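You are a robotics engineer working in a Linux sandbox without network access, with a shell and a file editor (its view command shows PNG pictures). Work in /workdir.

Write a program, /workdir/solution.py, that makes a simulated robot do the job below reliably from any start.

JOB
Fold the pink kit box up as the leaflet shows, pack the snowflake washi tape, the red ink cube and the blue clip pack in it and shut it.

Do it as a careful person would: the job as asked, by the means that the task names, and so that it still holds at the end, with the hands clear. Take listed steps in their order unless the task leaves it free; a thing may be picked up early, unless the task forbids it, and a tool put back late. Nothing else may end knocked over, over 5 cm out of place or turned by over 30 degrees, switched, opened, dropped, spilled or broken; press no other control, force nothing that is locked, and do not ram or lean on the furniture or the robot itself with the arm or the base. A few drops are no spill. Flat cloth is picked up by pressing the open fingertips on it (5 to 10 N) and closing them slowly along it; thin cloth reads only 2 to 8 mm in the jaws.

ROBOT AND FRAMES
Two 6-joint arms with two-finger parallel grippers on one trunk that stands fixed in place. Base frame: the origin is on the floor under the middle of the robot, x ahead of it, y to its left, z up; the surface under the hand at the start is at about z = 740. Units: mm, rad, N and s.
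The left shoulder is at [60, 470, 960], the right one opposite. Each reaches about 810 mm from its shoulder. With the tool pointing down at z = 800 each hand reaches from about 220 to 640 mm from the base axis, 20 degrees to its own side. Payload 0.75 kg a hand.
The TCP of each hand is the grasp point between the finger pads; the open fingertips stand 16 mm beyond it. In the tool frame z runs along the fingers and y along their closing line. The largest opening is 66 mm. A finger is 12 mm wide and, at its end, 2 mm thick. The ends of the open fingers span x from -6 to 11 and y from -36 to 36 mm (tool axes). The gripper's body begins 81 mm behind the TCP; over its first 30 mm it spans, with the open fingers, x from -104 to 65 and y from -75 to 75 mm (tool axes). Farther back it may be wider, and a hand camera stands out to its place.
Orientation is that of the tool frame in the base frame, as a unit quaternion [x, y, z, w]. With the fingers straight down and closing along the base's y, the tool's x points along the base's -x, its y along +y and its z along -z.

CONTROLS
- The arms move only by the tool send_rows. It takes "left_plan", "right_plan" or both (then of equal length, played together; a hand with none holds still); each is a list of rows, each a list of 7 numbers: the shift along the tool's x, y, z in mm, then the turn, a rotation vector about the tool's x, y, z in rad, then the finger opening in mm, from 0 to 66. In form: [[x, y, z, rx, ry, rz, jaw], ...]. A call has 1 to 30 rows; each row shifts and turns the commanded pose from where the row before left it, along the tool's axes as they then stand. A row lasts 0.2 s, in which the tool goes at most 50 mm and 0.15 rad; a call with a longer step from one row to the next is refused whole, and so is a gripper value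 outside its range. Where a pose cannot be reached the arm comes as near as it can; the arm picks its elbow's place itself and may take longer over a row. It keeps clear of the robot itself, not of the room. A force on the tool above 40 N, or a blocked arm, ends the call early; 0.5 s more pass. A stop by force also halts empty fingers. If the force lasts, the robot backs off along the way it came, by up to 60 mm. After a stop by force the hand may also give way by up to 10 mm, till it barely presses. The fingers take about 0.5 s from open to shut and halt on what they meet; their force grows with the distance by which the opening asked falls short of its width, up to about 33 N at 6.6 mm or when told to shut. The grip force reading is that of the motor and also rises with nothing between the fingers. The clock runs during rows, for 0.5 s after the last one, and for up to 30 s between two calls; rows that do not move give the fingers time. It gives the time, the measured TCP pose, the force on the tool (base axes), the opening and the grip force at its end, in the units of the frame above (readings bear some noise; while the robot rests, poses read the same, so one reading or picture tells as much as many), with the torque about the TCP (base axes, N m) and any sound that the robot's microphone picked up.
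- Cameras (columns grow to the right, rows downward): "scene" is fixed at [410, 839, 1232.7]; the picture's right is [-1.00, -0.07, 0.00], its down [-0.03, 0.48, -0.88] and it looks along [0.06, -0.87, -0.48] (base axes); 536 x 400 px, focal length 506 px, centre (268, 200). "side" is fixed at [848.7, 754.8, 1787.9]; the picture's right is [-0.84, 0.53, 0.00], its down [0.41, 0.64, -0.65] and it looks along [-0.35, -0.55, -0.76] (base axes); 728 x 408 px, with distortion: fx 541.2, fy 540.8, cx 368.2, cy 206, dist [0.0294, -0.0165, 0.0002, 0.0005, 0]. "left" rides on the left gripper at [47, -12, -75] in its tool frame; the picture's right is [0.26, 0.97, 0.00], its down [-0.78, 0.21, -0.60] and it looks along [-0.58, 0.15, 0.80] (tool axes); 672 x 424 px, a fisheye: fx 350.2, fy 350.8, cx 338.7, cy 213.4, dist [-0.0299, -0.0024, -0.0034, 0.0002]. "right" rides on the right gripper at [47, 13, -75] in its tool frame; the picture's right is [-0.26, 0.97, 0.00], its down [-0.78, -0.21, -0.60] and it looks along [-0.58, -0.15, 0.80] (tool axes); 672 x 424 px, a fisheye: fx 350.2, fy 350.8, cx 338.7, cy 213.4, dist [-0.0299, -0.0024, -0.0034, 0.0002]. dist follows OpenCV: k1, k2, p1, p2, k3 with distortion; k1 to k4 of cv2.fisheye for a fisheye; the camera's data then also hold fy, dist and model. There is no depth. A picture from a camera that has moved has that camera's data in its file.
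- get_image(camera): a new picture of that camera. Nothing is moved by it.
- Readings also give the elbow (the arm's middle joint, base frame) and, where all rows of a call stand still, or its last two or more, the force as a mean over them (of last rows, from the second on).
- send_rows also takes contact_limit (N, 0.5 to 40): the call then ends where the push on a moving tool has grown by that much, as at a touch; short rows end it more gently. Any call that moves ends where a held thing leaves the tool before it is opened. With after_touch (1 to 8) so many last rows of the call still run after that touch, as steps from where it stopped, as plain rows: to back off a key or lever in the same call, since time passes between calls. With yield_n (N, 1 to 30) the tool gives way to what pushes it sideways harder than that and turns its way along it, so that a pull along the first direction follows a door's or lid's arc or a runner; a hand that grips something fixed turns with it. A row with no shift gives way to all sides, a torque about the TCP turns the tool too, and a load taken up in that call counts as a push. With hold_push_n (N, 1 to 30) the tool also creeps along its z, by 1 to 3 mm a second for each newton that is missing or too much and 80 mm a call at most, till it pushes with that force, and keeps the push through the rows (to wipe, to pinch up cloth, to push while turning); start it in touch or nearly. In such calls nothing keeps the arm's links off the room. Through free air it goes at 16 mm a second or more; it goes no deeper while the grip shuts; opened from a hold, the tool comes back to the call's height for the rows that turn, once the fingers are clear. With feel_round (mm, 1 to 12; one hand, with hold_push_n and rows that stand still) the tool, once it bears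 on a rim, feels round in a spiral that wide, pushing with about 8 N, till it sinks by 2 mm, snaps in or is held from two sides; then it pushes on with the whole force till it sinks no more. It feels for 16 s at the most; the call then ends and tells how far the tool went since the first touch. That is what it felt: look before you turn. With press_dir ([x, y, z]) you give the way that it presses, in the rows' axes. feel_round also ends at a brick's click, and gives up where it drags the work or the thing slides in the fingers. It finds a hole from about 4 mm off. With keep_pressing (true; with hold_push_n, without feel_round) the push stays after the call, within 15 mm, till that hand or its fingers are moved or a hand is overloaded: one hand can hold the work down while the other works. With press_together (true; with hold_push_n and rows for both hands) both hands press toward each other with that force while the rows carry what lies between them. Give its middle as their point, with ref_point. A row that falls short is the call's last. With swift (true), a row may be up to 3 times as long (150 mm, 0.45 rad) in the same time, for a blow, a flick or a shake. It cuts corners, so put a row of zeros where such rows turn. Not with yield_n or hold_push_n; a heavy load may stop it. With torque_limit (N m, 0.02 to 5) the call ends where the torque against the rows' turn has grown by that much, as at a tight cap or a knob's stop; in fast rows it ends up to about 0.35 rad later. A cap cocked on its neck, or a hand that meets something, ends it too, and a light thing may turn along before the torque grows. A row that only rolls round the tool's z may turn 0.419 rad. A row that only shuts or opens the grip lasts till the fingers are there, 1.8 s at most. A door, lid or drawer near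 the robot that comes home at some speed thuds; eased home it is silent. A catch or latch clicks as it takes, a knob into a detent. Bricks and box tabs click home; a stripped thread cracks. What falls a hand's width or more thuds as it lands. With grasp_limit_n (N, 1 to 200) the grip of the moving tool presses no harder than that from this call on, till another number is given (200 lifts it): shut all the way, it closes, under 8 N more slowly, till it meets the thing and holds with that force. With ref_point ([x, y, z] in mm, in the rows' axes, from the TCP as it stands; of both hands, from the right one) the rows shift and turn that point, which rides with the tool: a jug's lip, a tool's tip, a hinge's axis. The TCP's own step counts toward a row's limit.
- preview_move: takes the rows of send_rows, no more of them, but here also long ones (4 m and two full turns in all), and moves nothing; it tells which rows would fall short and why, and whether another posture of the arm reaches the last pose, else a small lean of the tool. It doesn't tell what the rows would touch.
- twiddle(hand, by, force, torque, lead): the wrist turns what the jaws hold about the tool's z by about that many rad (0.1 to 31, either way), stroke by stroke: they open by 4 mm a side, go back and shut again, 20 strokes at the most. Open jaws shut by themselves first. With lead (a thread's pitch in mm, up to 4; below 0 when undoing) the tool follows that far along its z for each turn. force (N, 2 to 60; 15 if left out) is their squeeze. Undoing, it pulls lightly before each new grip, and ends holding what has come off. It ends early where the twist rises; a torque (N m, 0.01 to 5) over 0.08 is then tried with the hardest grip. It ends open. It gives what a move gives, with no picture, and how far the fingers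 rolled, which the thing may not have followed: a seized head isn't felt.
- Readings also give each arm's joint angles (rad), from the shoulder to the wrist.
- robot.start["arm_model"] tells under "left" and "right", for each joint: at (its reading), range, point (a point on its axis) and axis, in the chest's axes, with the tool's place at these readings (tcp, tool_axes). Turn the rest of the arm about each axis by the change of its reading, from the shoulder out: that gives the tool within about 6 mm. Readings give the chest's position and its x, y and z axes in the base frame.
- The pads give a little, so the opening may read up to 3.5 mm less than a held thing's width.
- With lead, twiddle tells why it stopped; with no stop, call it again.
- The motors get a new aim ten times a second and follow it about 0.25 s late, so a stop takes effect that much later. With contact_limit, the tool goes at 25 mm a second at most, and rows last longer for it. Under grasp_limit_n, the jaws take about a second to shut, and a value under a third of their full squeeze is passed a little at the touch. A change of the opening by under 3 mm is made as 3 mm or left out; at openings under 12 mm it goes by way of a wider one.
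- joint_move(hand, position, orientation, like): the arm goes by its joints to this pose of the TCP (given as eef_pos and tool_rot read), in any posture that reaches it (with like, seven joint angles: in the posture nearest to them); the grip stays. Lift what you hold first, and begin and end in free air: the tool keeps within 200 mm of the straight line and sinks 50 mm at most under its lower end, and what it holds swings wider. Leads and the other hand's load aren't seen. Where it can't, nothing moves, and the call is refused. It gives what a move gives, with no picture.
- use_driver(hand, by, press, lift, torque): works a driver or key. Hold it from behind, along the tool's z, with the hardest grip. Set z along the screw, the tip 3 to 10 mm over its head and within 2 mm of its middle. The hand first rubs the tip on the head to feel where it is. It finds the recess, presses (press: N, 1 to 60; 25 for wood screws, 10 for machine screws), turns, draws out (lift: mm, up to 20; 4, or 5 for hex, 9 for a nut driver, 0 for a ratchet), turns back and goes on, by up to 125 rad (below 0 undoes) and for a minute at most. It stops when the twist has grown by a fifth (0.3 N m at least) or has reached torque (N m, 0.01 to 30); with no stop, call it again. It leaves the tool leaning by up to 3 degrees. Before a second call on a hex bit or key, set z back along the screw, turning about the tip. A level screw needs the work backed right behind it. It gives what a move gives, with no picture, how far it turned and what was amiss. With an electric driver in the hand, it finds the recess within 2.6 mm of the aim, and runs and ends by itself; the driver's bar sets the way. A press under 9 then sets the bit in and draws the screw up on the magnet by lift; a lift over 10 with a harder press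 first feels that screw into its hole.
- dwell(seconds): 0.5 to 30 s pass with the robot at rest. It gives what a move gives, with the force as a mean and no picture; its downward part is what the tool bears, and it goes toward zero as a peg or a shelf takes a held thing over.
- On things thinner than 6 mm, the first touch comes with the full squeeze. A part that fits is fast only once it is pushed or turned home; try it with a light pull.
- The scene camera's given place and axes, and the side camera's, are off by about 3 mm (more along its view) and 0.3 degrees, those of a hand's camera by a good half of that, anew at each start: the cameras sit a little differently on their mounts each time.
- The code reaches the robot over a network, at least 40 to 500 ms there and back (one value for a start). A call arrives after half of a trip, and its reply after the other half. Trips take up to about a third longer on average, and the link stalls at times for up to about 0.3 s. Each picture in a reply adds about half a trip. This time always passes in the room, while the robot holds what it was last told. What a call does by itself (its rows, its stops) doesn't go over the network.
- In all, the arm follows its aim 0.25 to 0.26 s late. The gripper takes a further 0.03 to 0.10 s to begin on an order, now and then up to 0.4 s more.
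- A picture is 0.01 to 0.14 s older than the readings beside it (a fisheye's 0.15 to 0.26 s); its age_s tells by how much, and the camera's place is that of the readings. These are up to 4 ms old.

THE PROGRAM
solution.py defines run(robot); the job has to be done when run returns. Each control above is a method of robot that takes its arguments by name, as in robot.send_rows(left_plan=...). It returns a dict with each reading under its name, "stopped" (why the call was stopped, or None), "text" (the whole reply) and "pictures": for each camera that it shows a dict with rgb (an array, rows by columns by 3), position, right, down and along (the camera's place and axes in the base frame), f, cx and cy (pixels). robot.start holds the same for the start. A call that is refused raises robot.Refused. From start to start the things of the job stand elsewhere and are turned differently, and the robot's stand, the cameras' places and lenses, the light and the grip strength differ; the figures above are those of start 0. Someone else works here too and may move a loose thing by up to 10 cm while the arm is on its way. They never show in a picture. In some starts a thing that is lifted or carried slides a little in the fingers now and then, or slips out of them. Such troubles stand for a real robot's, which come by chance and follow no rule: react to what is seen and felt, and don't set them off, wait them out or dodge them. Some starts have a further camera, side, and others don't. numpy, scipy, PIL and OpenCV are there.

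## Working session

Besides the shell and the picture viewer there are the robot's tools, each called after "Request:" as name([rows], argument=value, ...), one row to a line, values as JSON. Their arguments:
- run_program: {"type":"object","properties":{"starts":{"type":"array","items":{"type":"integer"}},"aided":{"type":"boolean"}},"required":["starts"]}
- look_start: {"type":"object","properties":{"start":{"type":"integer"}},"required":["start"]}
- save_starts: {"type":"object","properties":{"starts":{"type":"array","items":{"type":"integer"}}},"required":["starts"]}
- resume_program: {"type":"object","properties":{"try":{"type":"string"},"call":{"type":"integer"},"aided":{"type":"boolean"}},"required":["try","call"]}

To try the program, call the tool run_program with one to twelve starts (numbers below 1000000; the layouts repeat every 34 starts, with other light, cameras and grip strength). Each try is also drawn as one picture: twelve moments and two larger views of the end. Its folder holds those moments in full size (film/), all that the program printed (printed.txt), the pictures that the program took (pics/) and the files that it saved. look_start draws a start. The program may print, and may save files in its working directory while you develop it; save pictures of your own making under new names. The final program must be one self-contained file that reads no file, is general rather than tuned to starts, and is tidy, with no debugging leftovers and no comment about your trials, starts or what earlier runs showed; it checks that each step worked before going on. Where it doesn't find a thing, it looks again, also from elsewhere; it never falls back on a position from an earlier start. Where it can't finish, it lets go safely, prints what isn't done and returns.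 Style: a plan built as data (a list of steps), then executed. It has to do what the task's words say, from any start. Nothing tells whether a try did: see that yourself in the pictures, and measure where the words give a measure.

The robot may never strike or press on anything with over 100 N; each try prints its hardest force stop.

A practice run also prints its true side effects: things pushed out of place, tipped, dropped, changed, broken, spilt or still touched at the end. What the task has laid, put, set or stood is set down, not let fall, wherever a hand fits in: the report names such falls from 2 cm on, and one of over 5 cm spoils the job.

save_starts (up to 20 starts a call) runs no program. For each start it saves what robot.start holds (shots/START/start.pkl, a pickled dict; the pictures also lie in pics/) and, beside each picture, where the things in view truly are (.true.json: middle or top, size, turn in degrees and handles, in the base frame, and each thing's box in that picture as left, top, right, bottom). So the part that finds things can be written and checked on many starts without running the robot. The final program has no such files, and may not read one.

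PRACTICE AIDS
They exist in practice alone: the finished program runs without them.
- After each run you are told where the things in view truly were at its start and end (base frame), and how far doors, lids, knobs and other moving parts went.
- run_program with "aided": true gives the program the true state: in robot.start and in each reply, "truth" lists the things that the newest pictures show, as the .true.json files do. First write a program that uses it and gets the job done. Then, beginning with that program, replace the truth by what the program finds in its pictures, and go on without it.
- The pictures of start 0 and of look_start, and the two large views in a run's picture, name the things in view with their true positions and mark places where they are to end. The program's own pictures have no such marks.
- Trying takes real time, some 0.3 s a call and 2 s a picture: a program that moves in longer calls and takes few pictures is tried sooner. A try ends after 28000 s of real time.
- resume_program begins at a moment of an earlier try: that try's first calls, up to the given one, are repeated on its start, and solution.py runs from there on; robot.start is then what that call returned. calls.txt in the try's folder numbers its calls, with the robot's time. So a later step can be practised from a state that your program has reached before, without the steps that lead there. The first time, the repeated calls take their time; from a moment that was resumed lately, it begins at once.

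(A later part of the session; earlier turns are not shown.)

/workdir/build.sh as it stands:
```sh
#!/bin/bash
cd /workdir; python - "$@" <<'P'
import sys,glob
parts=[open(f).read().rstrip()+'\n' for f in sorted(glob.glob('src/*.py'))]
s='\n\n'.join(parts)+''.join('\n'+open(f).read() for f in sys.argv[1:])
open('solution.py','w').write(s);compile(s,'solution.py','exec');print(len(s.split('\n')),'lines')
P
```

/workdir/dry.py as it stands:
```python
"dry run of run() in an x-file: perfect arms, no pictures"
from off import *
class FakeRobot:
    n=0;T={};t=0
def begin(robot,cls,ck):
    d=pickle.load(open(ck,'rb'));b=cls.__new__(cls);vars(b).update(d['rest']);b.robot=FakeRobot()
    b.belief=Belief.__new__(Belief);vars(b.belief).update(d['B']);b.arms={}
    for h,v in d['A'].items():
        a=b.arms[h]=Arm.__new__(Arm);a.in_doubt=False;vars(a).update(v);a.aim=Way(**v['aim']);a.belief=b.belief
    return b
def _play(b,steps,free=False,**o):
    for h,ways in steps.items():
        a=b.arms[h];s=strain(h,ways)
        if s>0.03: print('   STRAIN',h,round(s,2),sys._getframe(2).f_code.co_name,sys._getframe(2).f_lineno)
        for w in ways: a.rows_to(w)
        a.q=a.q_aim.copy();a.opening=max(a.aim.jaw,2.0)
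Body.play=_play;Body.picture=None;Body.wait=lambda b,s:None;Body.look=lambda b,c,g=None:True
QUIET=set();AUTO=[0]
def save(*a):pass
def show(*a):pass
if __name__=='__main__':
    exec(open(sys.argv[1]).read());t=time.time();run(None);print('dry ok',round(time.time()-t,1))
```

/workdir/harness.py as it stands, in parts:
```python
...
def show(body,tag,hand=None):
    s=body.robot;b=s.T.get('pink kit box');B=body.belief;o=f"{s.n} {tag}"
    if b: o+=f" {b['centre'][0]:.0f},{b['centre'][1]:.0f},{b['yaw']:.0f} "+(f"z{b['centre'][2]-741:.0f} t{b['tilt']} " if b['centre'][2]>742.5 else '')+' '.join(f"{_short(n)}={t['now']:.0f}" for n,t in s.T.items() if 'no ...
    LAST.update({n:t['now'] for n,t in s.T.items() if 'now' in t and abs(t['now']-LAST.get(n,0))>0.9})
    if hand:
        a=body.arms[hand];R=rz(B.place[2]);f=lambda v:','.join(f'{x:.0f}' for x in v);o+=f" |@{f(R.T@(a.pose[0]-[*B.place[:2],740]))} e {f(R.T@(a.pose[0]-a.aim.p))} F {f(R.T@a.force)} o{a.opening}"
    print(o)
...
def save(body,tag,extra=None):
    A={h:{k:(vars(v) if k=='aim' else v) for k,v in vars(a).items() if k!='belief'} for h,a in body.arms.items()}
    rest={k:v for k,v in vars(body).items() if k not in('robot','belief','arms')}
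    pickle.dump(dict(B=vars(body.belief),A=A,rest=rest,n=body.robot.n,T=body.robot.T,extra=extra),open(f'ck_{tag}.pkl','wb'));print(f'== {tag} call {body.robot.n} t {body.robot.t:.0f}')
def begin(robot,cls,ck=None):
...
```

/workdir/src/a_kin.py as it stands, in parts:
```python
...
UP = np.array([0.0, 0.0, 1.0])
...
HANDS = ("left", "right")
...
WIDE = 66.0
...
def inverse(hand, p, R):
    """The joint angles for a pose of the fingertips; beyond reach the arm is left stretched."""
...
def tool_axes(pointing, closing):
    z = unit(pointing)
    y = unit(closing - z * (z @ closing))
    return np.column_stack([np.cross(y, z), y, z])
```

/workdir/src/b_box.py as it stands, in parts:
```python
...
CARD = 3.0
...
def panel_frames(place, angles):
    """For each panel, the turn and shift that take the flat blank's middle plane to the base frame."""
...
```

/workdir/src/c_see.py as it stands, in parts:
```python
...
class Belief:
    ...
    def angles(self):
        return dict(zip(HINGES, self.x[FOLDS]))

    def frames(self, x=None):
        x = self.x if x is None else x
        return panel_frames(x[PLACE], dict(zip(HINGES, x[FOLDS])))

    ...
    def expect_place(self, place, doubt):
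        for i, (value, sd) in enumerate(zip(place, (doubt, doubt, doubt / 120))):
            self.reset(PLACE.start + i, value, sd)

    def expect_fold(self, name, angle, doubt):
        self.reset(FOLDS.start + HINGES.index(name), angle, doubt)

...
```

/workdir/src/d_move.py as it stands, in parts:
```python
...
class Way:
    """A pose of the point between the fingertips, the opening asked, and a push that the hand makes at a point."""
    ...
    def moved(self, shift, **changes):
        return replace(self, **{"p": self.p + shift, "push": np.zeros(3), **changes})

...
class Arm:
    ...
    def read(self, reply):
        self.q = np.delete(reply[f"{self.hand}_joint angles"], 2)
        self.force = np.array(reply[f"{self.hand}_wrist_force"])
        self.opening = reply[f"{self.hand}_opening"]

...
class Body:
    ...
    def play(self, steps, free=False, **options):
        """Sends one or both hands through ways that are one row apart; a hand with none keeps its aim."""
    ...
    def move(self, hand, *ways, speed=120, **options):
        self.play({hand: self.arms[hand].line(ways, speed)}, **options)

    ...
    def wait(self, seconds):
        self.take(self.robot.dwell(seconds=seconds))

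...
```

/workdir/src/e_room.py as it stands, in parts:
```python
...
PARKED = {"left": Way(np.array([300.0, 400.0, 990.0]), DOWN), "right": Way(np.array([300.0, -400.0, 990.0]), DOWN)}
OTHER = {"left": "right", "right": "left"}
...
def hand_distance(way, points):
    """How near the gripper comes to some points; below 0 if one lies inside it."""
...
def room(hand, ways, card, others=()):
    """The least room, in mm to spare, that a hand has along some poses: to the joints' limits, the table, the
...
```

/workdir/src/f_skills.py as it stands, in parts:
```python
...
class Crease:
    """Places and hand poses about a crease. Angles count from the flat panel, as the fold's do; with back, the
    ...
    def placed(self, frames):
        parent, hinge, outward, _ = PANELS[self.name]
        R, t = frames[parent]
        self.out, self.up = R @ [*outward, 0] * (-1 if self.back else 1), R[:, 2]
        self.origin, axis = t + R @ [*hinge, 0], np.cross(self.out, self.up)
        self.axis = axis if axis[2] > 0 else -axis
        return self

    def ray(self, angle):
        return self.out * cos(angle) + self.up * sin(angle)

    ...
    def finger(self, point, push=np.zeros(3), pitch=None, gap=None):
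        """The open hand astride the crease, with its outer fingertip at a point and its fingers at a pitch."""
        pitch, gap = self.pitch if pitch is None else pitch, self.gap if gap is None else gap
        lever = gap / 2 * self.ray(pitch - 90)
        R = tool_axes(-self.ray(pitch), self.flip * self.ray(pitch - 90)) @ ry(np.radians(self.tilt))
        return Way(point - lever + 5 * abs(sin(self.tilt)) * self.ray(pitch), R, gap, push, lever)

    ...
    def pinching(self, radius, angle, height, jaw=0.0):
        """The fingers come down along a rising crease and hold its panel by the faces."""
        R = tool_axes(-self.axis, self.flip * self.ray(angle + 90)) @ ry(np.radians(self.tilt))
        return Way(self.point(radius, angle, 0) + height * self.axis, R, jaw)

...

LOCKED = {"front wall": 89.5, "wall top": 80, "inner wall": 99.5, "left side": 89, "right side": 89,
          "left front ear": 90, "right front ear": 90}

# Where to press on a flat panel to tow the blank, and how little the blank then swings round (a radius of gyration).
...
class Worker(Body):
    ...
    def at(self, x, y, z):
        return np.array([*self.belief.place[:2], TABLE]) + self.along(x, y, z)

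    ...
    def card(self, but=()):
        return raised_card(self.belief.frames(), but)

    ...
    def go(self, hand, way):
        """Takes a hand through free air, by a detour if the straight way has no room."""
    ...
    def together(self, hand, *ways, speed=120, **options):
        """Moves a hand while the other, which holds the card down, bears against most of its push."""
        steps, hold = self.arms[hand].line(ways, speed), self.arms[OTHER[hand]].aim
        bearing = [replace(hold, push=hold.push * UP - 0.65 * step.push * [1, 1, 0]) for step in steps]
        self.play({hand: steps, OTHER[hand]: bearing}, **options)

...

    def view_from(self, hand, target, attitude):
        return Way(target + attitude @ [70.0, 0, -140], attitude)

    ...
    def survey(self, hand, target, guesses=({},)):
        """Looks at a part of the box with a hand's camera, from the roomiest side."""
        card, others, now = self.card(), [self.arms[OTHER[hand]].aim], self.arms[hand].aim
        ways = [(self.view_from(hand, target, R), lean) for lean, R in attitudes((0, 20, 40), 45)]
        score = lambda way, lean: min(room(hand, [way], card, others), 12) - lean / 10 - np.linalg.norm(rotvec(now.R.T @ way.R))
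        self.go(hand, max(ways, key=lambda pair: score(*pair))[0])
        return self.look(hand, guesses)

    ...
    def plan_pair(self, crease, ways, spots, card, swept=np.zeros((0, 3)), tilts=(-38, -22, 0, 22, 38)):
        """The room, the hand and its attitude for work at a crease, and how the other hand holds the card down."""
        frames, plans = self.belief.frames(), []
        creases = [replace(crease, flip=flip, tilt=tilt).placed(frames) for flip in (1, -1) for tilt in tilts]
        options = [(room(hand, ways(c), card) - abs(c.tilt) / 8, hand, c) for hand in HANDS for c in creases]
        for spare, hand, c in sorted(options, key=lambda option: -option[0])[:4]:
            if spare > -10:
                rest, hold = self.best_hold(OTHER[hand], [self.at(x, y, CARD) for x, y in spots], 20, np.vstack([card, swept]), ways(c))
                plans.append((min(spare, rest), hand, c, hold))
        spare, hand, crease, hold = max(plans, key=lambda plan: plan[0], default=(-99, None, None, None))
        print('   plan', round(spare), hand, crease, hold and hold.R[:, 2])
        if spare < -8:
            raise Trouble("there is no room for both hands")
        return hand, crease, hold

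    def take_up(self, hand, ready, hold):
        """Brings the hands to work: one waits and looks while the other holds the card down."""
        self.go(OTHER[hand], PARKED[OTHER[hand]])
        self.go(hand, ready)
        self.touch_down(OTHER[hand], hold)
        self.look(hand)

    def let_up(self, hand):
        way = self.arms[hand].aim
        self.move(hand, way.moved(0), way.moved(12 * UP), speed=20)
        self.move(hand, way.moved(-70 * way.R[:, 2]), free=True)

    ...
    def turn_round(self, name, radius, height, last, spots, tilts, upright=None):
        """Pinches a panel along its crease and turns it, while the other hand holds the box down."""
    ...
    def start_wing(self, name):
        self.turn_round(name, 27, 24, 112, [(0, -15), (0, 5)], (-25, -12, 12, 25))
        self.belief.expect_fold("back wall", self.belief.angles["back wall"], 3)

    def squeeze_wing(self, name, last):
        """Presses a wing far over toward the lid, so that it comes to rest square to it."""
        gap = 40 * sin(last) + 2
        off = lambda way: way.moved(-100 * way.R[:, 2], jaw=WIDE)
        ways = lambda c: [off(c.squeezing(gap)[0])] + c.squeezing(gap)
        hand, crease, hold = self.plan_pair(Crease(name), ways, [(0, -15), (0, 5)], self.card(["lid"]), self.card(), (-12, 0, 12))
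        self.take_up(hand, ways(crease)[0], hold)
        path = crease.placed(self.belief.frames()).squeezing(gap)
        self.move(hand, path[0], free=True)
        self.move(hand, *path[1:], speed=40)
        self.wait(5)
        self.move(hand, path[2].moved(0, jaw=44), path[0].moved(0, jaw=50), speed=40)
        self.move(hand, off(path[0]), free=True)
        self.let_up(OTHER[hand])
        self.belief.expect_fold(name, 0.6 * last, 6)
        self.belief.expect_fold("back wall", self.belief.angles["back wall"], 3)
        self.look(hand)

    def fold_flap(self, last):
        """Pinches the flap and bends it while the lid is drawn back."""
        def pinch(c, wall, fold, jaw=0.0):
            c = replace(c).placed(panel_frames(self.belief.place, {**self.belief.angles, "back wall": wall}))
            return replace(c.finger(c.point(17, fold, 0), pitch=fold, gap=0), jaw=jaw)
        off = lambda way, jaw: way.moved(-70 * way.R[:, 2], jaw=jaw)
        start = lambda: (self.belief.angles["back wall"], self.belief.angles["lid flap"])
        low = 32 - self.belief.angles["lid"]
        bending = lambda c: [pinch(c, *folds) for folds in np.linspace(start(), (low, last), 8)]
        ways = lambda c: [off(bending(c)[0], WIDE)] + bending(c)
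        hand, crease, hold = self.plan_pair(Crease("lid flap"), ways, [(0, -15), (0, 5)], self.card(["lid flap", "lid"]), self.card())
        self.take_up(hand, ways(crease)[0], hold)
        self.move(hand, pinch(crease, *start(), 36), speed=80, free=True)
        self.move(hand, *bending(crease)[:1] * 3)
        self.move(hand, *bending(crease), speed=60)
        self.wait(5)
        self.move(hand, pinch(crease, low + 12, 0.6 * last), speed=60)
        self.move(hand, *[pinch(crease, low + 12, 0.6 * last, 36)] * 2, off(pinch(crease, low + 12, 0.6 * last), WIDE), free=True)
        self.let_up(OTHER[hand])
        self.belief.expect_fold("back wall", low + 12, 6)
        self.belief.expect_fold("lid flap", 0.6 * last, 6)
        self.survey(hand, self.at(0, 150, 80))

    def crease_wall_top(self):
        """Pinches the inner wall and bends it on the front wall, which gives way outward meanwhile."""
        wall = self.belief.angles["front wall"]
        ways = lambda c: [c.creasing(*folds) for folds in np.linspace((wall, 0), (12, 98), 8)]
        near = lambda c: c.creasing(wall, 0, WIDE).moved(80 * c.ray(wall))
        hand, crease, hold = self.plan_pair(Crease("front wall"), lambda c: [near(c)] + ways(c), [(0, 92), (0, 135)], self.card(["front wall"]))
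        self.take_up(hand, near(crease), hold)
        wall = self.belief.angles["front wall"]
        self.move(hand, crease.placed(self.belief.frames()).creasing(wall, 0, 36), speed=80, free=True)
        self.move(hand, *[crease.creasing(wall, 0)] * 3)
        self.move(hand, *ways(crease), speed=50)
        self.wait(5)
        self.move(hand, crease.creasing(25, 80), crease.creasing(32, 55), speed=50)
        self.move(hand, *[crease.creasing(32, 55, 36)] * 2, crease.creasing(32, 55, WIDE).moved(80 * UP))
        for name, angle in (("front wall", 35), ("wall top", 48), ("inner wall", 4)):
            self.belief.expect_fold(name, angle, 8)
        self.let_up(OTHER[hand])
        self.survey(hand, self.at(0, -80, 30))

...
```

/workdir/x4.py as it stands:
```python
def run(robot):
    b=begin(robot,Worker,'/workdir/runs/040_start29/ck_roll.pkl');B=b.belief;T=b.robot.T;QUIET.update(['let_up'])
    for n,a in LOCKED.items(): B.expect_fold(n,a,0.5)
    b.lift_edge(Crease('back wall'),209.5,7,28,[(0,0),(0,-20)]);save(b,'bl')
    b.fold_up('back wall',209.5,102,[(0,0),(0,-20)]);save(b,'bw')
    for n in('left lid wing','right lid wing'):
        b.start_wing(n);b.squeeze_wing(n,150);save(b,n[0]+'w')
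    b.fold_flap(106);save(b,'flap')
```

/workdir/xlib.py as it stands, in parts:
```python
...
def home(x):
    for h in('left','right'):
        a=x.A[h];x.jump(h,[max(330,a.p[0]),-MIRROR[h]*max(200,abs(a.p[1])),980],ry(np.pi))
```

```bash
cd /workdir && python - <<'E'
s=open('src/f_skills.py').read()
s=s.replace('''

LOCKED = {''','''
    def on_lid(self, wall, lid, radius, outside=CARD / 2):
        return self.point(46.9, wall, 0) + radius * self.ray(wall + lid) + outside * self.ray(wall + lid - 90)

    def shutting(self, wall, lid, radius=48.0, pitch=48.0):
        """The upper fingertip pushes the lid over, and the lower one comes to back the wall."""
        point, gap = self.on_lid(wall, lid, radius), 56.0
        pitch = max(pitch, np.degrees(np.arcsin((CARD / 2 - (point - self.origin) @ self.out) / gap)) if lid > 40 else 0)
        way = self.finger(point + gap * self.ray(pitch - 90), 110 / radius * self.ray(wall + lid + 90), pitch, gap)
        return replace(way, lever=-way.lever)

    def swinging(self, wall, lid, last):
        """From behind the leaning lid till the back wall stands and the lid is folded to an angle."""
        keys = np.array([(wall - 9, lid, 118, 12), (88, max(lid, 10), 75, 33), (91, max(lid, 35), 54, 44), (91, last, 48, 48)])
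        return [self.shutting(*key) for a, b in zip(keys, keys[1:]) for key in np.linspace(a, b, 7)[:-1]] + [self.shutting(*keys[-1])]

    def from_front(self, point, push=np.zeros(3), pitch=22.0):
        """Shut fingers that reach in from the box's front, with their lower edges level."""
        R = tool_axes(self.ray(-pitch), np.cross(self.up, self.out))
        return Way(point, R, 0.0, push)

    def on_flap(self, lid, flap, radius):
        over = 90 + lid + flap
        return self.from_front(self.on_lid(90, lid, 122.8, 0) + radius * self.ray(over) + 3 * self.ray(over - 90), 3 * self.ray(over + 90))


LOCKED = {''')
s=s.replace('''    def view_from(self''','''    def tray_hold(self):
        """The right hand's fingers lie on top of the front wall, which leaves the lid all its room."""
        way = Crease("back wall").placed(self.belief.frames()).from_front(self.at(0, -59, 50.5), -14 * UP)
        lever = way.R @ [9.4, 0, -12]
        return replace(way, p=way.p - lever, lever=lever, jaw=20)

    def view_from(self''')
s=s.replace('''for hand in HANDS for c in creases]''','''for hand in (HANDS if spots else ["left"]) for c in creases]''')
s=s.replace('''            if spare > -10:
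                rest, hold''','''            if not spots:
                plans.append((room(hand, ways(c), card, [self.tray_hold()]) - abs(c.tilt) / 8, hand, c, self.tray_hold()))
            elif spare > -10:
                rest, hold''')
s=s.replace("self.turn_round(name, 27, 24, 112, [(0, -15), (0, 5)], (-25, -12, 12, 25))","self.turn_round(name, 27, 24, 112, (), (-25, -12, 12, 25))")
s=s.replace("ways, [(0, -15), (0, 5)], ","ways, (), ")
s+='''
    def swing_lid(self, last):
        """Holds the tray, stands the back wall up and pushes the lid over to an angle."""
        ways = lambda c: c.swinging(self.belief.angles["back wall"], self.belief.angles["lid"], last)
        ready = lambda c: ways(c)[0].moved(-50 * ways(c)[0].R[:, 2] + 30 * UP)
        hand, crease, hold = self.plan_pair(Crease("back wall"), lambda c: [ready(c)] + ways(c)[::3], (), self.card(["back wall"]), tilts=(0,))
        self.take_up(hand, ready(crease), hold)
        swing = ways(crease.placed(self.belief.frames()))
        self.move(hand, swing[0].moved(0), free=True)
        self.together(hand, *swing[:7], speed=60)
        self.together(hand, *swing[7:13], speed=60)
        self.together(hand, *swing[13:], speed=60)
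        return crease, swing

    def stand_back_wall(self):
        """Sets the back wall's crease fully and starts the lid's, so that the lid comes to rest nearly upright."""
        crease, swing = self.swing_lid(58)
        self.wait(6)
        self.move("left", *[way.moved(0) for way in swing[:1:-1]], swing[2].moved(50 * crease.out + 30 * UP))
        self.let_up("right")
        self.belief.expect_fold("back wall", 48, 4)
        self.belief.expect_fold("lid", 28, 6)
        self.survey("right", self.at(0, 80, 70))

    def shut_lid(self):
        """Swings the lid down, tucks its flap in behind the front wall and presses it home."""
        crease, _ = self.swing_lid(56)
        flap = self.belief.angles["lid flap"]
        self.let_up("right")
        self.move("left", crease.shutting(91, 65), speed=30)
        tuck = [crease.on_flap(65, a, 28) for a in np.linspace(flap - 8, 108, 8)]
        self.move("right", tuck[0].moved(-25 * crease.out + 10 * UP), tuck[0].moved(0), free=True)
        self.move("right", *tuck, speed=30)
        for lids in ((66, 67, 68, 69), (70, 71, 72, 73), (74, 75, 76, 77)):
            self.play({"left": [crease.shutting(91, a) for a in lids],
                       "right": [crease.on_flap(a, np.interp(a, (70, 77), (108, 102)), np.interp(a, (65, 77), (28, 16))) for a in lids]})
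        way = self.arms["right"].aim
        self.move("right", way.moved(-30 * crease.out + 5 * UP), way.moved(-30 * crease.out + 40 * UP))
        self.move("left", *[crease.shutting(91, a) for a in (80, 84, 88)], speed=30)
        press = crease.from_front(self.at(0, -35, 55), -10 * UP, 30)
        self.move("right", press.moved(35 * UP), press.moved(5 * UP))
        self.move("right", press, press, press, speed=20)
        self.let_up("left")
        self.let_up("right")
'''
open('src/f_skills.py','w').write(s)
open('x4.py','w').write('''def run(robot):
    b=begin(robot,Worker,'/workdir/runs/042_start29/ck_bw.pkl');B=b.belief;T=b.robot.T
    b.stand_back_wall();save(b,'st')
    for n in('left lid wing','right lid wing'):
        b.start_wing(n);b.squeeze_wing(n,150);save(b,n[0]+'w')
    b.fold_flap(106);save(b,'flap')
    b.shut_lid();b.wait(5);show(b,'end')
''')
E
./build.sh harness.py x4.py; python dry.py x4.py
```

```text
1366 lines
   plan 17 left Crease(name='back wall', back=False, flip=1, pitch=76.0, gap=40.0, tilt=0) [-0.    0.93 -0.37]
   plan 17 left Crease(name='left lid wing', back=False, flip=1, pitch=76.0, gap=40.0, tilt=25) [-0.    0.93 -0.37]
   plan 30 left Crease(name='left lid wing', back=False, flip=1, pitch=76.0, gap=40.0, tilt=0) [-0.    0.93 -0.37]
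   plan 1 left Crease(name='right lid wing', back=False, flip=-1, pitch=76.0, gap=40.0, tilt=12) [-0.    0.93 -0.37]
   plan 30 left Crease(name='right lid wing', back=False, flip=1, pitch=76.0, gap=40.0, tilt=0) [-0.    0.93 -0.37]
   plan 30 left Crease(name='lid flap', back=False, flip=1, pitch=76.0, gap=40.0, tilt=0) [-0.    0.93 -0.37]
   plan -19 left Crease(name='back wall', back=False, flip=1, pitch=76.0, gap=40.0, tilt=0) [-0.    0.93 -0.37]Traceback (most recent call last):
  File "/workdir/dry.py", line 22, in <module>
    exec(open(sys.argv[1]).read());t=time.time();run(None);print('dry ok',round(time.time()-t,1))
                                                 ~~~^^^^^^
  File "<string>", line 7, in run
  File "/workdir/src/f_skills.py", line 509, in shut_lid
    crease, _ = self.swing_lid(56)
                ~~~~~~~~~~~~~~^^^^
  File "/workdir/src/f_skills.py", line 488, in swing_lid
    hand, crease, hold = self.plan_pair(Crease("back wall"), lambda c: [ready(c)] + ways(c)[::3], (), self.card(["back wall"]), tilts=(0,))
                         ~~~~~~~~~~~~~~^^^^^^^^^^^^^^^^^^^^^^^^^^^^^^^^^^^^^^^^^^^^^^^^^^^^^^^^^^^^^^^^^^^^^^^^^^^^^^^^^^^^^^^^^^^^^^^^^^^^
  File "/workdir/src/f_skills.py", line 298, in plan_pair
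    raise Trouble("there is no room for both hands")
off.Trouble: there is no room for both hands
```

```bash
cd /workdir && python - <<'E'
s=open('src/f_skills.py').read()
a=s.index("    def fold_flap(");b=s.index("    def crease_wall_top(")
s=s[:a]+'''    def fold_flap(self, last):
        """Pinches the flap and bends it while the lid is drawn back."""
        def pinch(c, back, fold, jaw=0.0):
            angles = self.belief.angles
            c = replace(c).placed(panel_frames(self.belief.place, {**angles, **{n: angles[n] - back for n in ("back wall", "lid")}}))
            return replace(c.finger(c.point(17, fold, 0), pitch=fold, gap=0), jaw=jaw)
        off = lambda way, jaw: way.moved(-70 * way.R[:, 2], jaw=jaw)
        start = lambda: (0, self.belief.angles["lid flap"])
        back = (self.belief.angles["back wall"] + self.belief.angles["lid"] - 36) / 2
        bending = lambda c: [pinch(c, *folds) for folds in np.linspace(start(), (back, last), 8)]
        ways = lambda c: [off(bending(c)[0], WIDE)] + bending(c)
        hand, crease, hold = self.plan_pair(Crease("lid flap"), ways, (), self.card(["lid flap", "lid"]), self.card())
        self.take_up(hand, ways(crease)[0], hold)
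        self.move(hand, pinch(crease, *start(), 36), speed=80, free=True)
        self.move(hand, *bending(crease)[:1] * 3)
        self.move(hand, *bending(crease), speed=60)
        self.wait(5)
        self.move(hand, *[pinch(crease, *folds) for folds in np.linspace((back, last), (2, 0.56 * last), 4)], speed=60)
        self.move(hand, *[pinch(crease, 2, 0.56 * last, 36)] * 2, off(pinch(crease, 2, 0.56 * last), WIDE), free=True)
        self.let_up(OTHER[hand])
        for name in ("back wall", "lid"):
            self.belief.expect_fold(name, self.belief.angles[name] - 3, 4)
        self.belief.expect_fold("lid flap", 0.56 * last, 6)
        self.survey(OTHER[hand], self.at(0, 80, 90))

'''+s[b:]
open('src/f_skills.py','w').write(s)
E
./build.sh harness.py x4.py; python dry.py x4.py
```

```text
1368 lines
   plan 17 left Crease(name='back wall', back=False, flip=1, pitch=76.0, gap=40.0, tilt=0) [-0.    0.93 -0.37]
   plan 17 left Crease(name='left lid wing', back=False, flip=1, pitch=76.0, gap=40.0, tilt=25) [-0.    0.93 -0.37]
   plan 30 left Crease(name='left lid wing', back=False, flip=1, pitch=76.0, gap=40.0, tilt=0) [-0.    0.93 -0.37]
   plan 1 left Crease(name='right lid wing', back=False, flip=-1, pitch=76.0, gap=40.0, tilt=12) [-0.    0.93 -0.37]
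   plan 30 left Crease(name='right lid wing', back=False, flip=1, pitch=76.0, gap=40.0, tilt=0) [-0.    0.93 -0.37]
   plan 29 left Crease(name='lid flap', back=False, flip=-1, pitch=76.0, gap=40.0, tilt=0) [-0.    0.93 -0.37]
   STRAIN left 0.28 fold_flap 437
   go: tight -32.7082587255303
   plan 28 left Crease(name='back wall', back=False, flip=-1, pitch=76.0, gap=40.0, tilt=0) [-0.    0.93 -0.37]
   go: tight -38.24720694528976
   go: tight -123.75281406217496
   STRAIN left 0.26 take_up 304
   STRAIN left 3.75 run 7
   STRAIN left 0.03 run 7
dry ok 1.2
```

```bash
cd /workdir && python - <<'E'
s=open('src/f_skills.py').read()
s=s.replace('''        self.move(hand, *[pinch(crease, *folds) for folds in np.linspace((back, last), (2, 0.56 * last), 4)], speed=60)
        self.move(hand, *[pinch(crease, 2, 0.56 * last, 36)] * 2, off(pinch(crease, 2, 0.56 * last), WIDE), free=True)
''','''        eased = pinch(crease, back, 0.56 * last)
        raised = replace(pinch(crease, 2, 0.56 * last, 40), R=eased.R)
        self.move(hand, pinch(crease, back, 0.8 * last), eased, eased.moved(0, jaw=40), eased.moved(0, jaw=40), raised, speed=60)
        self.move(hand, off(raised, WIDE), free=True)
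''')
s=s.replace('''        self.survey(OTHER[hand], self.at(0, 80, 90))''','''        self.go(hand, PARKED[hand])
        self.survey(OTHER[hand], self.at(0, 80, 90))''')
s=s.replace("lambda c: [ready(c)] + ways(c)[::3], ()","lambda c: [ready(c)] + ways(c)[::3] + [c.shutting(91, 88).moved(5 * UP)], ()")
open('src/f_skills.py','w').write(s)
E
./build.sh harness.py x4.py; python dry.py x4.py
```

```text
1371 lines
   plan 17 left Crease(name='back wall', back=False, flip=1, pitch=76.0, gap=40.0, tilt=0) [-0.    0.93 -0.37]
   plan 17 left Crease(name='left lid wing', back=False, flip=1, pitch=76.0, gap=40.0, tilt=25) [-0.    0.93 -0.37]
   plan 30 left Crease(name='left lid wing', back=False, flip=1, pitch=76.0, gap=40.0, tilt=0) [-0.    0.93 -0.37]
   plan 1 left Crease(name='right lid wing', back=False, flip=-1, pitch=76.0, gap=40.0, tilt=12) [-0.    0.93 -0.37]
   plan 30 left Crease(name='right lid wing', back=False, flip=1, pitch=76.0, gap=40.0, tilt=0) [-0.    0.93 -0.37]
   plan 29 left Crease(name='lid flap', back=False, flip=-1, pitch=76.0, gap=40.0, tilt=0) [-0.    0.93 -0.37]
   plan 22 left Crease(name='back wall', back=False, flip=1, pitch=76.0, gap=40.0, tilt=0) [-0.    0.93 -0.37]
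dry ok 1.1
```

```bash
cd /workdir && sed -i "s/print('   plan', round(spare), hand, crease, hold and hold.R\[:, 2\])/print('   plan', round(spare), hand, crease and (crease.name, crease.flip, crease.tilt))/" src/f_skills.py && ./build.sh harness.py x4.py
```

```text
1371 lines
```

Request:
resume_program(try="042_start29", call=433, aided=true)

```text
start 29: the program ran to its end; ended at 1428 s after 117 calls; force stops 0; side effects: kb board was pushed out of place; picture: runs/043_start29/film.png
truly, at the start (base frame, mm): pink kit box middle [396.0, 140.0, 741.0], turned -16.0 degrees; snowflake washi tape middle [475.0, -236.0, 757.0], turned -97.0 degrees; pink kit box inside top [396.0, 142.0, 743.0], turned -16.0 degrees; red ink cube middle [400.0, -213.0, 757.0], turned 71.0 degrees; blue clip pack middle [336.0, -166.0, 757.0], turned 57.0 degrees; goods board middle [403.0, -205.0, 744.0], turned 63.0 degrees; pink kit box front wall middle [371.0, 53.0, 741.0], turned to -0.0 degrees (shut 90.0, open 0.0); pink kit box left front ear middle [275.0, 78.0, 741.0], turned to -0.0 degrees (shut 90.0, open 0.0); pink kit box wall top middle [364.0, 27.0, 741.0], turned to -0.0 degrees (shut 90.0, open 0.0); pink kit box inner wall middle [357.0, 2.0, 741.0], turned to 0.0 degrees (shut 90.0, open 0.0); pink kit box left side middle [299.0, 167.0, 741.0], turned to -0.0 degrees (shut 90.0, open 0.0); pink kit box right front ear middle [467.0, 24.0, 741.0], turned to -0.0 degrees (shut 90.0, open 0.0); pink kit box back wall middle [420.0, 227.0, 741.0], turned to -0.0 degrees (shut 90.0, open 0.0); pink kit box right side middle [492.0, 113.0, 741.0], turned to -0.0 degrees (shut 90.0, open 0.0); pink kit box left back ear middle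 [324.0, 254.0, 741.0], turned to 0.0 degrees (shut 90.0, open 0.0); pink kit box right back ear middle [516.0, 200.0, 741.0], turned to 0.0 degrees (shut 90.0, open 0.0)
truly, at the end (base frame, mm): pink kit box middle [339.0, -34.0, 742.0], turned 46.0 degrees; snowflake washi tape middle [474.0, -326.0, 757.0], turned -93.0 degrees; pink kit box inside top [338.0, -33.0, 743.0], turned 46.0 degrees; red ink cube middle [398.0, -304.0, 757.0], turned 75.0 degrees; blue clip pack middle [331.0, -263.0, 757.0], turned 61.0 degrees; pink kit box right lid wing middle [318.0, 97.0, 834.0], turned to 67.0 degrees (shut 90.0, open 0.0); pink kit box wall top middle [385.0, -78.0, 788.0], turned to 93.1 degrees (shut 90.0, open 0.0); pink kit box left front ear middle [352.0, -112.0, 765.0], turned to 89.6 degrees (shut 90.0, open 0.0); pink kit box inner wall middle [382.0, -76.0, 765.0], turned to 86.0 degrees (shut 90.0, open 0.0); pink kit box front wall middle [387.0, -81.0, 765.0], turned to 89.4 degrees (shut 90.0, open 0.0); pink kit box left side middle [286.0, -89.0, 765.0], turned to 89.6 degrees (shut 90.0, open 0.0); pink kit box right back ear middle [327.0, 47.0, 765.0], turned to 85.8 degrees (shut 90.0, open 0.0); pink kit box right side middle [392.0, 21.0, 765.0], turned to 89.7 degrees (shut 90.0, open 0.0); pink kit box lid middle [252.0, 50.0, 827.0], turned to 42.3 degrees (shut 90.0, open 0.0); pink kit box lid flap middle [238.0, 65.0, 905.0], turned to -1.3 degrees (shut 90.0, open 0.0); pink kit box left back ear middle [258.0, -25.0, 765.0], turned to 86.3 degrees (shut 90.0, open 0.0)
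truly, parts that move: pink kit box front wall turns from 90 (shut) to 0 (open) degrees: -0 at the start, -0 to 90 on the way, 89.4 at the end; pink kit box left front ear turns from 90 (shut) to 0 (open) degrees: -0 at the start, -0 to 89.8 on the way, 89.6 at the end; pink kit box wall top turns from 90 (shut) to 0 (open) degrees: -0 at the start, -0 to 93.2 on the way, 93.1 at the end; pink kit box inner wall turns from 90 (shut) to 0 (open) degrees: 0 at the start, 0 to 99.7 on the way, 86 at the end; pink kit box left side turns from 90 (shut) to 0 (open) degrees: -0 at the start, -0 to 89.6 on the way, 89.6 at the end; pink kit box right front ear turns from 90 (shut) to 0 (open) degrees: -0 at the start, -0 to 89.8 on the way, 89.6 at the end; pink kit box back wall turns from 90 (shut) to 0 (open) degrees: -0 at the start, -0 to 90.5 on the way, 33.3 at the end; pink kit box right side turns from 90 (shut) to 0 (open) degrees: -0 at the start, -0 to 89.7 on the way, 89.7 at the end
e 7,7,5 F -5,7,4 o1.9
491 let_up:1066 r 391,3,9 lbe=86 rlw=67 |@-6,-41,67 e -6,4,0 F 2,2,-4 o20.2
   plan 30 left ('right lid wing', 1, 0)
   look 498 left FAIL (51, 327) [356.6  14.5   0.4] wt=80/91 iw=99/88 lid=32/20 llw=90/70
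500 squeeze_w:1166 l 366,6,26 bw=53 lid=25 |@46,106,114 e 5,4,2 F 4,-1,-0 o21.8
502 squeeze_w:1168 l 365,6,26 bw=48 rbe=86 lid=23 |@114,101,113 e 0,-1,0 F -4,2,1 o50.4
504 let_up:1066 r 365,6,26  |@-4,-42,66 e -4,3,-1 F 2,1,-4 o20.4
   look 506 left FAIL (25, 323) [356.6  14.5   0.4] wt=80/92 iw=99/88 lid=32/23 rlw=90/67 llw=90/70
== rw call 506 t 1313
   plan 29 left ('lid flap', -1, 0)
   look 512 left FAIL (19, 201) [356.6  14.5   0.4] wt=80/92 iw=99/88 lid=32/23 rlw=90/67 llw=90/70
514 fold_flap:1189 l 365,6,26  |@0,124,171 e 0,1,-3 F 0,-1,0 o0.0
515 fold_flap:1190 l 365,6,26 bw=15 lid=32 rlw=62 |@-1,197,105 e -1,2,0 F -4,5,3 o0.0
517 fold_flap:1194 l 365,6,26 wt=92 bw=22 lid=21 |@-1,118,166 e -1,1,-0 F -3,4,-0 o40.1
519 let_up:1066 r 365,6,26  |@-1,-44,66 e -1,0,-1 F 2,2,-4 o19.7
   look 523 right FAIL (9, 179) [356.6  14.5   0.4] wt=80/92 iw=99/88 bw=45/22 lid=29/21 rlw=90/62 llw=90/70 flap=59/-1
== flap call 523 t 1366
   plan 22 left ('back wall', 1, 0)
   look 529 left FAIL (3, 75) [356.6  14.5   0.4] wt=80/92 iw=99/88 bw=45/22 lid=29/21 rlw=90/62 llw=90/70 flap=59/-1
531 swing_lid:1253 l 346,-1,42 wt=93 iw=86 bw=39 lid=43 rlw=81 |@8,57,94 e 8,6,1 F 1,5,4 o55.9
532 swing_lid:1254 l 345,-2,43 bw=29 lid=61 rlw=68 |@8,60,75 e 8,5,3 F 2,4,2 o55.9
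533 swing_lid:1255 l 340,-4,47 bw=12 rs=90 lid=87 rlw=67 |@5,52,56 e 5,5,-1 F -1,4,4 o55.9
534 let_up:1066 r 341,-14,46 bw=38 lid=55 |@-2,-44,66 e -2,1,-0 F 2,2,-3 o19.9
536 shut_lid:1273 l 343,-24,45 lid=52 |@-2,47,49 e -2,2,-4 F -2,3,2 o55.9
538 shut_lid:1276 r 343,-25,45  |@-5,-47,75 e -5,4,2 F -1,-2,2 o0.0
539 shut_lid:1278 l 343,-27,45 lid=53 |@-1,47,47 e -1,3,-4 F -1,3,2 o55.9
540 shut_lid:1278 l 342,-30,45 lid=55 |@-0,47,45 e -0,3,-3 F -2,3,2 o55.9
541 shut_lid:1278 l 341,-32,45 bw=37 lid=57 |@-1,47,43 e -1,3,-4 F -1,2,2 o55.9
542 shut_lid:1281 r 341,-32,45  |@1,-87,99 e 1,-1,-1 F 2,2,-2 o0.0
543 shut_lid:1282 l 340,-34,46 bw=30 lid=67 |@0,47,35 e 0,4,-4 F -1,2,2 o55.9
544 shut_lid:1284 r 340,-34,46  |@-0,-35,59 e -0,0,-1 F -2,-2,1 o0.0
545 shut_lid:1285 r 340,-35,46  |@-2,-38,45 e -2,-3,-10 F 2,0,3 o0.0
546 let_up:1066 l 339,-35,46 bw=41 lid=55 |@-0,44,48 e -0,1,-3 F 0,0,-2 o55.9
548 let_up:1066 r 339,-34,46 bw=33 lid=42 |@-0,-34,67 e -0,1,-0 F 1,1,-2 o0.0
550 end 339,-34,46
```

```bash
cd /workdir && head -48 runs/043_start29/printed.txt
```

```text
   plan 17 left ('back wall', 1, 0)
   look 439 left ok (58, 68) [356.7  14.9   0.3] bw=50/42 lid=1/10
441 swing_lid:1253 l 360,11,0 fw=90 lfe=90 wt=82 iw=97 ls=89 rfe=90 bw=84 rs=89 lbe=89 rbe=89 flap=1 lid=16 rlw=1 |@-1,73,100 e -1,-1,1 F -3,2,1 o55.9
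442 swing_lid:1254 l 360,11,0 bw=90 lbe=90 rbe=90 lid=35 |@1,54,74 e 1,-1,1 F -2,3,3 o56.2
443 swing_lid:1255 l 360,11,0 lid=58 |@1,45,58 e 1,-2,2 F -2,1,2 o56.2
445 stand_bac:1262 l 360,11,0 wt=84 iw=95 bw=49 lbe=86 rbe=86 lid=32 |@1,204,133 e 1,0,-1 F 3,-2,-3 o55.9
446 let_up:1066 r 360,11,0  |@1,-44,63 e 1,0,-4 F 2,1,-3 o20.2
   look 449 right ok (160, 166) [356.6  14.7   0.2] wt=80/84 iw=99/95
== st call 449 t 1139
   plan 17 left ('left lid wing', 1, 25)
   look 455 left ok (139, 169) [356.7  14.5   0.4] wt=80/84 iw=99/95
457 turn_roun:1139 l 360,11,0 bw=47 |@-98,115,119 e 1,2,-2 F 0,-0,0 o1.9
458 turn_roun:1140 l 360,11,0 bw=49 llw=111 lid=30 |@-63,88,126 e -1,-1,1 F -3,5,1 o1.9
460 turn_roun:1142 l 360,11,0 llw=68 |@-82,88,125 e 0,-0,0 F 0,-4,-1 o1.9
462 let_up:1066 r 360,11,0 llw=64 |@1,-44,65 e 1,-0,-2 F 3,1,-3 o19.7
   plan 30 left ('left lid wing', 1, 0)
   look 469 left ok (84, 98) [356.6  14.5   0.4] wt=80/84 iw=99/95
   ! 471 stopped in row 11 (left hand): the held thing left the tool; the commanded pose is now the measured one
472 squeeze_w:1166 l 414,4,4 wt=87 iw=92 bw=44 llw=75 lid=29 |@-46,105,111 e -5,2,-1 F -1,1,-1 o20.6
472 squeeze_w:1166 l 414,4,4  |@-46,105,111 e -5,2,-1 F -1,1,-1 o20.6
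474 squeeze_w:1168 l 414,3,4 bw=48 llw=70 |@-113,102,115 e 1,-0,3 F 2,-2,-2 o50.4
   re-anchor [  1.5   5.1   1.7 -10.7  -4.4   0.3]
476 let_up:1066 r 414,3,4  |@1,-41,76 e 1,3,10 F 1,1,-2 o19.7
   re-anchor [  3.4  10.4   5.9  -3.3 -11.    6.7]
   look 478 left FAIL (0, 101) [356.6  14.5   0.4] wt=80/87 iw=99/92 llw=90/70
== lw call 478 t 1225
   plan 2 left ('right lid wing', -1, 12)
   look 484 left FAIL (3, 67) [356.6  14.5   0.4] wt=80/87 iw=99/92 llw=90/70
486 turn_roun:1139 l 414,3,4 lid=34 |@100,113,119 e 1,-0,-1 F -0,-1,1 o2.4
487 turn_roun:1140 l 391,4,8 wt=91 iw=88 lbe=88 rbe=88 flap=-9 lid=8 rlw=115 |@84,110,127 e 22,21,2 F 9,1,-1 o2.2
489 turn_roun:1142 l 390,4,8 flap=-1 lid=9 rlw=75 |@90,96,130 e 7,7,5 F -5,7,4 o1.9
491 let_up:1066 r 391,3,9 lbe=86 rlw=67 |@-6,-41,67 e -6,4,0 F 2,2,-4 o20.2
   plan 30 left ('right lid wing', 1, 0)
   look 498 left FAIL (51, 327) [356.6  14.5   0.4] wt=80/91 iw=99/88 lid=32/20 llw=90/70
500 squeeze_w:1166 l 366,6,26 bw=53 lid=25 |@46,106,114 e 5,4,2 F 4,-1,-0 o21.8
502 squeeze_w:1168 l 365,6,26 bw=48 rbe=86 lid=23 |@114,101,113 e 0,-1,0 F -4,2,1 o50.4
504 let_up:1066 r 365,6,26  |@-4,-42,66 e -4,3,-1 F 2,1,-4 o20.4
   look 506 left FAIL (25, 323) [356.6  14.5   0.4] wt=80/92 iw=99/88 lid=32/23 rlw=90/67 llw=90/70
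== rw call 506 t 1313
   plan 29 left ('lid flap', -1, 0)
   look 512 left FAIL (19, 201) [356.6  14.5   0.4] wt=80/92 iw=99/88 lid=32/23 rlw=90/67 llw=90/70
514 fold_flap:1189 l 365,6,26  |@0,124,171 e 0,1,-3 F 0,-1,0 o0.0
515 fold_flap:1190 l 365,6,26 bw=15 lid=32 rlw=62 |@-1,197,105 e -1,2,0 F -4,5,3 o0.0
517 fold_flap:1194 l 365,6,26 wt=92 bw=22 lid=21 |@-1,118,166 e -1,1,-0 F -3,4,-0 o40.1
519 let_up:1066 r 365,6,26  |@-1,-44,66 e -1,0,-1 F 2,2,-4 o19.7
   look 523 right FAIL (9, 179) [356.6  14.5   0.4] wt=80/92 iw=99/88 bw=45/22 lid=29/21 rlw=90/62 llw=90/70 flap=59/-1
== flap call 523 t 1366
   plan 22 left ('back wall', 1, 0)
```

View /workdir/runs/043_start29/film.png

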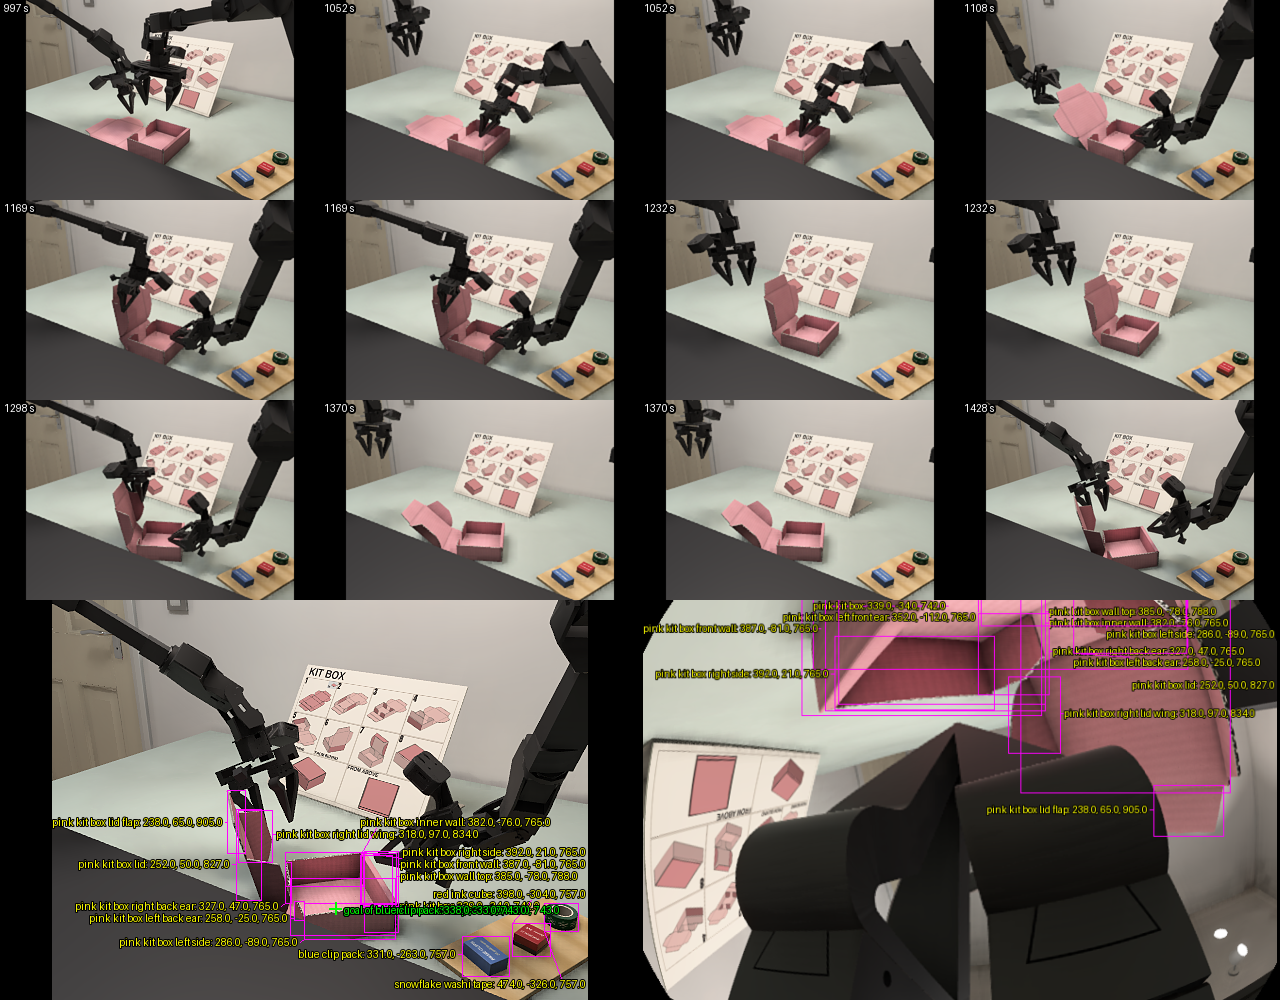

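```bash
cd /workdir
cat > t18.py <<'E'
from dry import *
b=begin(None,Worker,'/workdir/runs/043_start29/ck_st.pkl');B=b.belief
for r,tilt,h in((32,25,24),(32,32,24),(32,32,32),(30,38,28)):
  c=Crease('left lid wing',flip=1,tilt=tilt).placed(B.frames())
  print(r,tilt,h,[round(hand_distance(c.pinching(r,a,h),b.card(['left lid wing']))) for a in(110,120,130,135,140,145,150)])
  c=Crease('left lid wing',flip=-1,tilt=-tilt).placed(B.frames())
  print('      ',[round(hand_distance(c.pinching(r,a,h),b.card(['left lid wing']))) for a in(110,120,130,135,140,145,150)])
for place in((360,15,0),(345,60,0),(345,100,0),(345,60,15),(330,60,0)):
  B.expect_place(np.array(place)*[1,1,1/57.3],1);o=[]
  for name in('left lid wing','right lid wing'):
     best=[]
     for flip in(1,-1):
      for tilt in(-38,-32,32,38):
        c=Crease(name,flip=flip,tilt=tilt).placed(B.frames())
        W=[c.pinching(32,a,28) for a in np.linspace(0,143,12)];w=c.pinching(32,0,28,32);W=[w.moved(-75*w.R[:,2],jaw=66)]+W
        if room('left',W[:8],b.card([name]))>-20: best.append((round(room('left',W,np.zeros((0,3)),[b.tray_hold()])),flip,tilt))
     o.append(sorted(best)[::-1][:3])
  print(place,*o)
E
python t18.py
```

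```text
32 25 24 [18, 13, 8, 6, 3, -1, -4]
       [13, 7, 3, 0, -2, -3, -5]
32 32 24 [22, 15, 9, 6, 1, -4, -7]
       [17, 13, 8, 6, 1, -2, -4]
32 32 32 [20, 16, 10, 7, 5, 1, -1]
       [18, 13, 8, 6, 3, 0, -4]
30 38 28 [19, 17, 12, 8, 2, -3, -9]
       [20, 14, 8, 6, 2, -3, -5]
(360, 15, 0) [(17, 1, 32), (8, 1, 38), (-463, -1, -38)] []
(345, 60, 0) [(17, 1, 32), (8, 1, 38), (-465, -1, -32)] []
(345, 100, 0) [(17, 1, 32), (8, 1, 38), (-466, -1, -32)] []
(345, 60, 15) [(17, 1, 32), (8, 1, 38), (-466, -1, -32)] [(17, -1, 32), (8, -1, 38)]
(330, 60, 0) [(17, 1, 32), (8, 1, 38), (-466, -1, -32)] []
```

```bash
cd /workdir && cat > t18.py <<'E'
from dry import *
b=begin(None,Worker,'/workdir/runs/043_start29/ck_st.pkl');B=b.belief
B.expect_place(np.array((345,60,0))*[1,1,1/57.3],1);name='right lid wing'
for flip,tilt in((-1,28),(1,-28)):
    c=Crease(name,flip=flip,tilt=tilt).placed(B.frames())
    W=[c.pinching(32,a,28) for a in np.linspace(0,143,6)];w=c.pinching(32,0,28,32);W=[w.moved(-75*w.R[:,2],jaw=66)]+W
    for w in W: print(flip,inverse('left',w.p,w.R),round(room('left',[w],b.card([name]))))
for place in [(x,y,a) for x in(330,360) for y in(15,60,100) for a in(0,10,20)]:
  B.expect_place(np.array(place)*[1,1,1/57.3],1);o=[]
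  for name in('left lid wing','right lid wing'):
     best=[]
     for flip in(1,-1):
      for tilt in(-30,-24,24,30):
        c=Crease(name,flip=flip,tilt=tilt).placed(B.frames())
        W=[c.pinching(32,a,28) for a in np.linspace(0,143,12)];w=c.pinching(32,0,28,32);W=[w.moved(-75*w.R[:,2],jaw=66)]+W
        if hand_distance(W[6],b.card([name]))>0: best.append((round(room('left',W,np.zeros((0,3)),[b.tray_hold()])),flip,tilt))
     o.append(sorted(best)[::-1][:2])
  print(place,*o,round(room('right',[b.tray_hold()],np.zeros((0,3)))))
E
python t18.py
```

```text
-1 [0.44 1.12 0.2  0.43 2.17 0.58] -116
-1 [0.49 0.86 0.92 0.37 1.73 0.43] 30
-1 [0.6  0.96 0.69 0.19 1.88 0.09] 23
-1 [ 0.72  0.91  0.75 -0.01  1.83 -0.31] 28
-1 [ 0.82  0.75  1.04 -0.18  1.61 -0.66] 30
-1 [ 0.91  0.56  1.39 -0.33  1.3  -0.96] 28
-1 [ 0.95  0.38  1.73 -0.48  0.96 -1.25] -4
1 [ 0.45  0.97  0.48  0.4   2.05 -2.62] 9
1 [ 0.49  0.82  0.98  0.37  1.71 -2.71] 30
1 [ 0.6   0.9   0.78  0.19  1.85 -3.06] -102
1 [ 0.71  0.86  0.83 -0.01  1.8   2.83] 21
1 [ 0.81  0.72  1.09 -0.18  1.59  2.48] 30
1 [ 0.89  0.54  1.41 -0.34  1.3   2.17] 17
1 [ 0.93  0.37  1.73 -0.47  0.96  1.87] -10
(330, 15, 0) [(29, 1, 24), (21, 1, 30)] [(12, -1, 24), (-116, -1, 30)] 22
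(330, 15, 10) [(20, 1, 30), (20, 1, 24)] [(30, -1, 24), (21, -1, 30)] 22
(330, 15, 20) [(20, 1, 30), (20, 1, 24)] [(30, -1, 24), (21, -1, 30)] 22
(330, 60, 0) [(29, 1, 24), (21, 1, 30)] [(29, -1, 24), (7, -1, 30)] 22
(330, 60, 10) [(20, 1, 30), (20, 1, 24)] [(30, -1, 24), (21, -1, 30)] 22
(330, 60, 20) [(20, 1, 30), (20, 1, 24)] [(30, -1, 24), (21, -1, 30)] 22
(330, 100, 0) [(29, 1, 24), (21, 1, 30)] [(30, -1, 24), (16, -1, 30)] 22
(330, 100, 10) [(20, 1, 30), (20, 1, 24)] [(30, -1, 24), (21, -1, 30)] 22
(330, 100, 20) [(20, 1, 30), (20, 1, 24)] [(30, -1, 24), (21, -1, 30)] 22
(360, 15, 0) [(30, 1, 24), (21, 1, 30)] [(-116, -1, 30), (-116, -1, 24)] 22
(360, 15, 10) [(29, 1, 24), (21, 1, 30)] [(25, -1, 24), (-116, -1, 30)] 22
(360, 15, 20) [(27, 1, 24), (21, 1, 30)] [(30, -1, 24), (21, -1, 30)] 22
(360, 60, 0) [(30, 1, 24), (21, 1, 30)] [(-106, -1, 24), (-116, -1, 30)] 22
(360, 60, 10) [(29, 1, 24), (21, 1, 30)] [(30, -1, 24), (21, -1, 30)] 22
(360, 60, 20) [(27, 1, 24), (21, 1, 30)] [(30, -1, 24), (21, -1, 30)] 22
(360, 100, 0) [(30, 1, 24), (21, 1, 30)] [(20, -1, 24), (-116, -1, 30)] 22
(360, 100, 10) [(29, 1, 24), (21, 1, 30)] [(30, -1, 24), (21, -1, 30)] 22
(360, 100, 20) [(27, 1, 24), (21, 1, 30)] [(30, -1, 24), (21, -1, 30)] 19
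```

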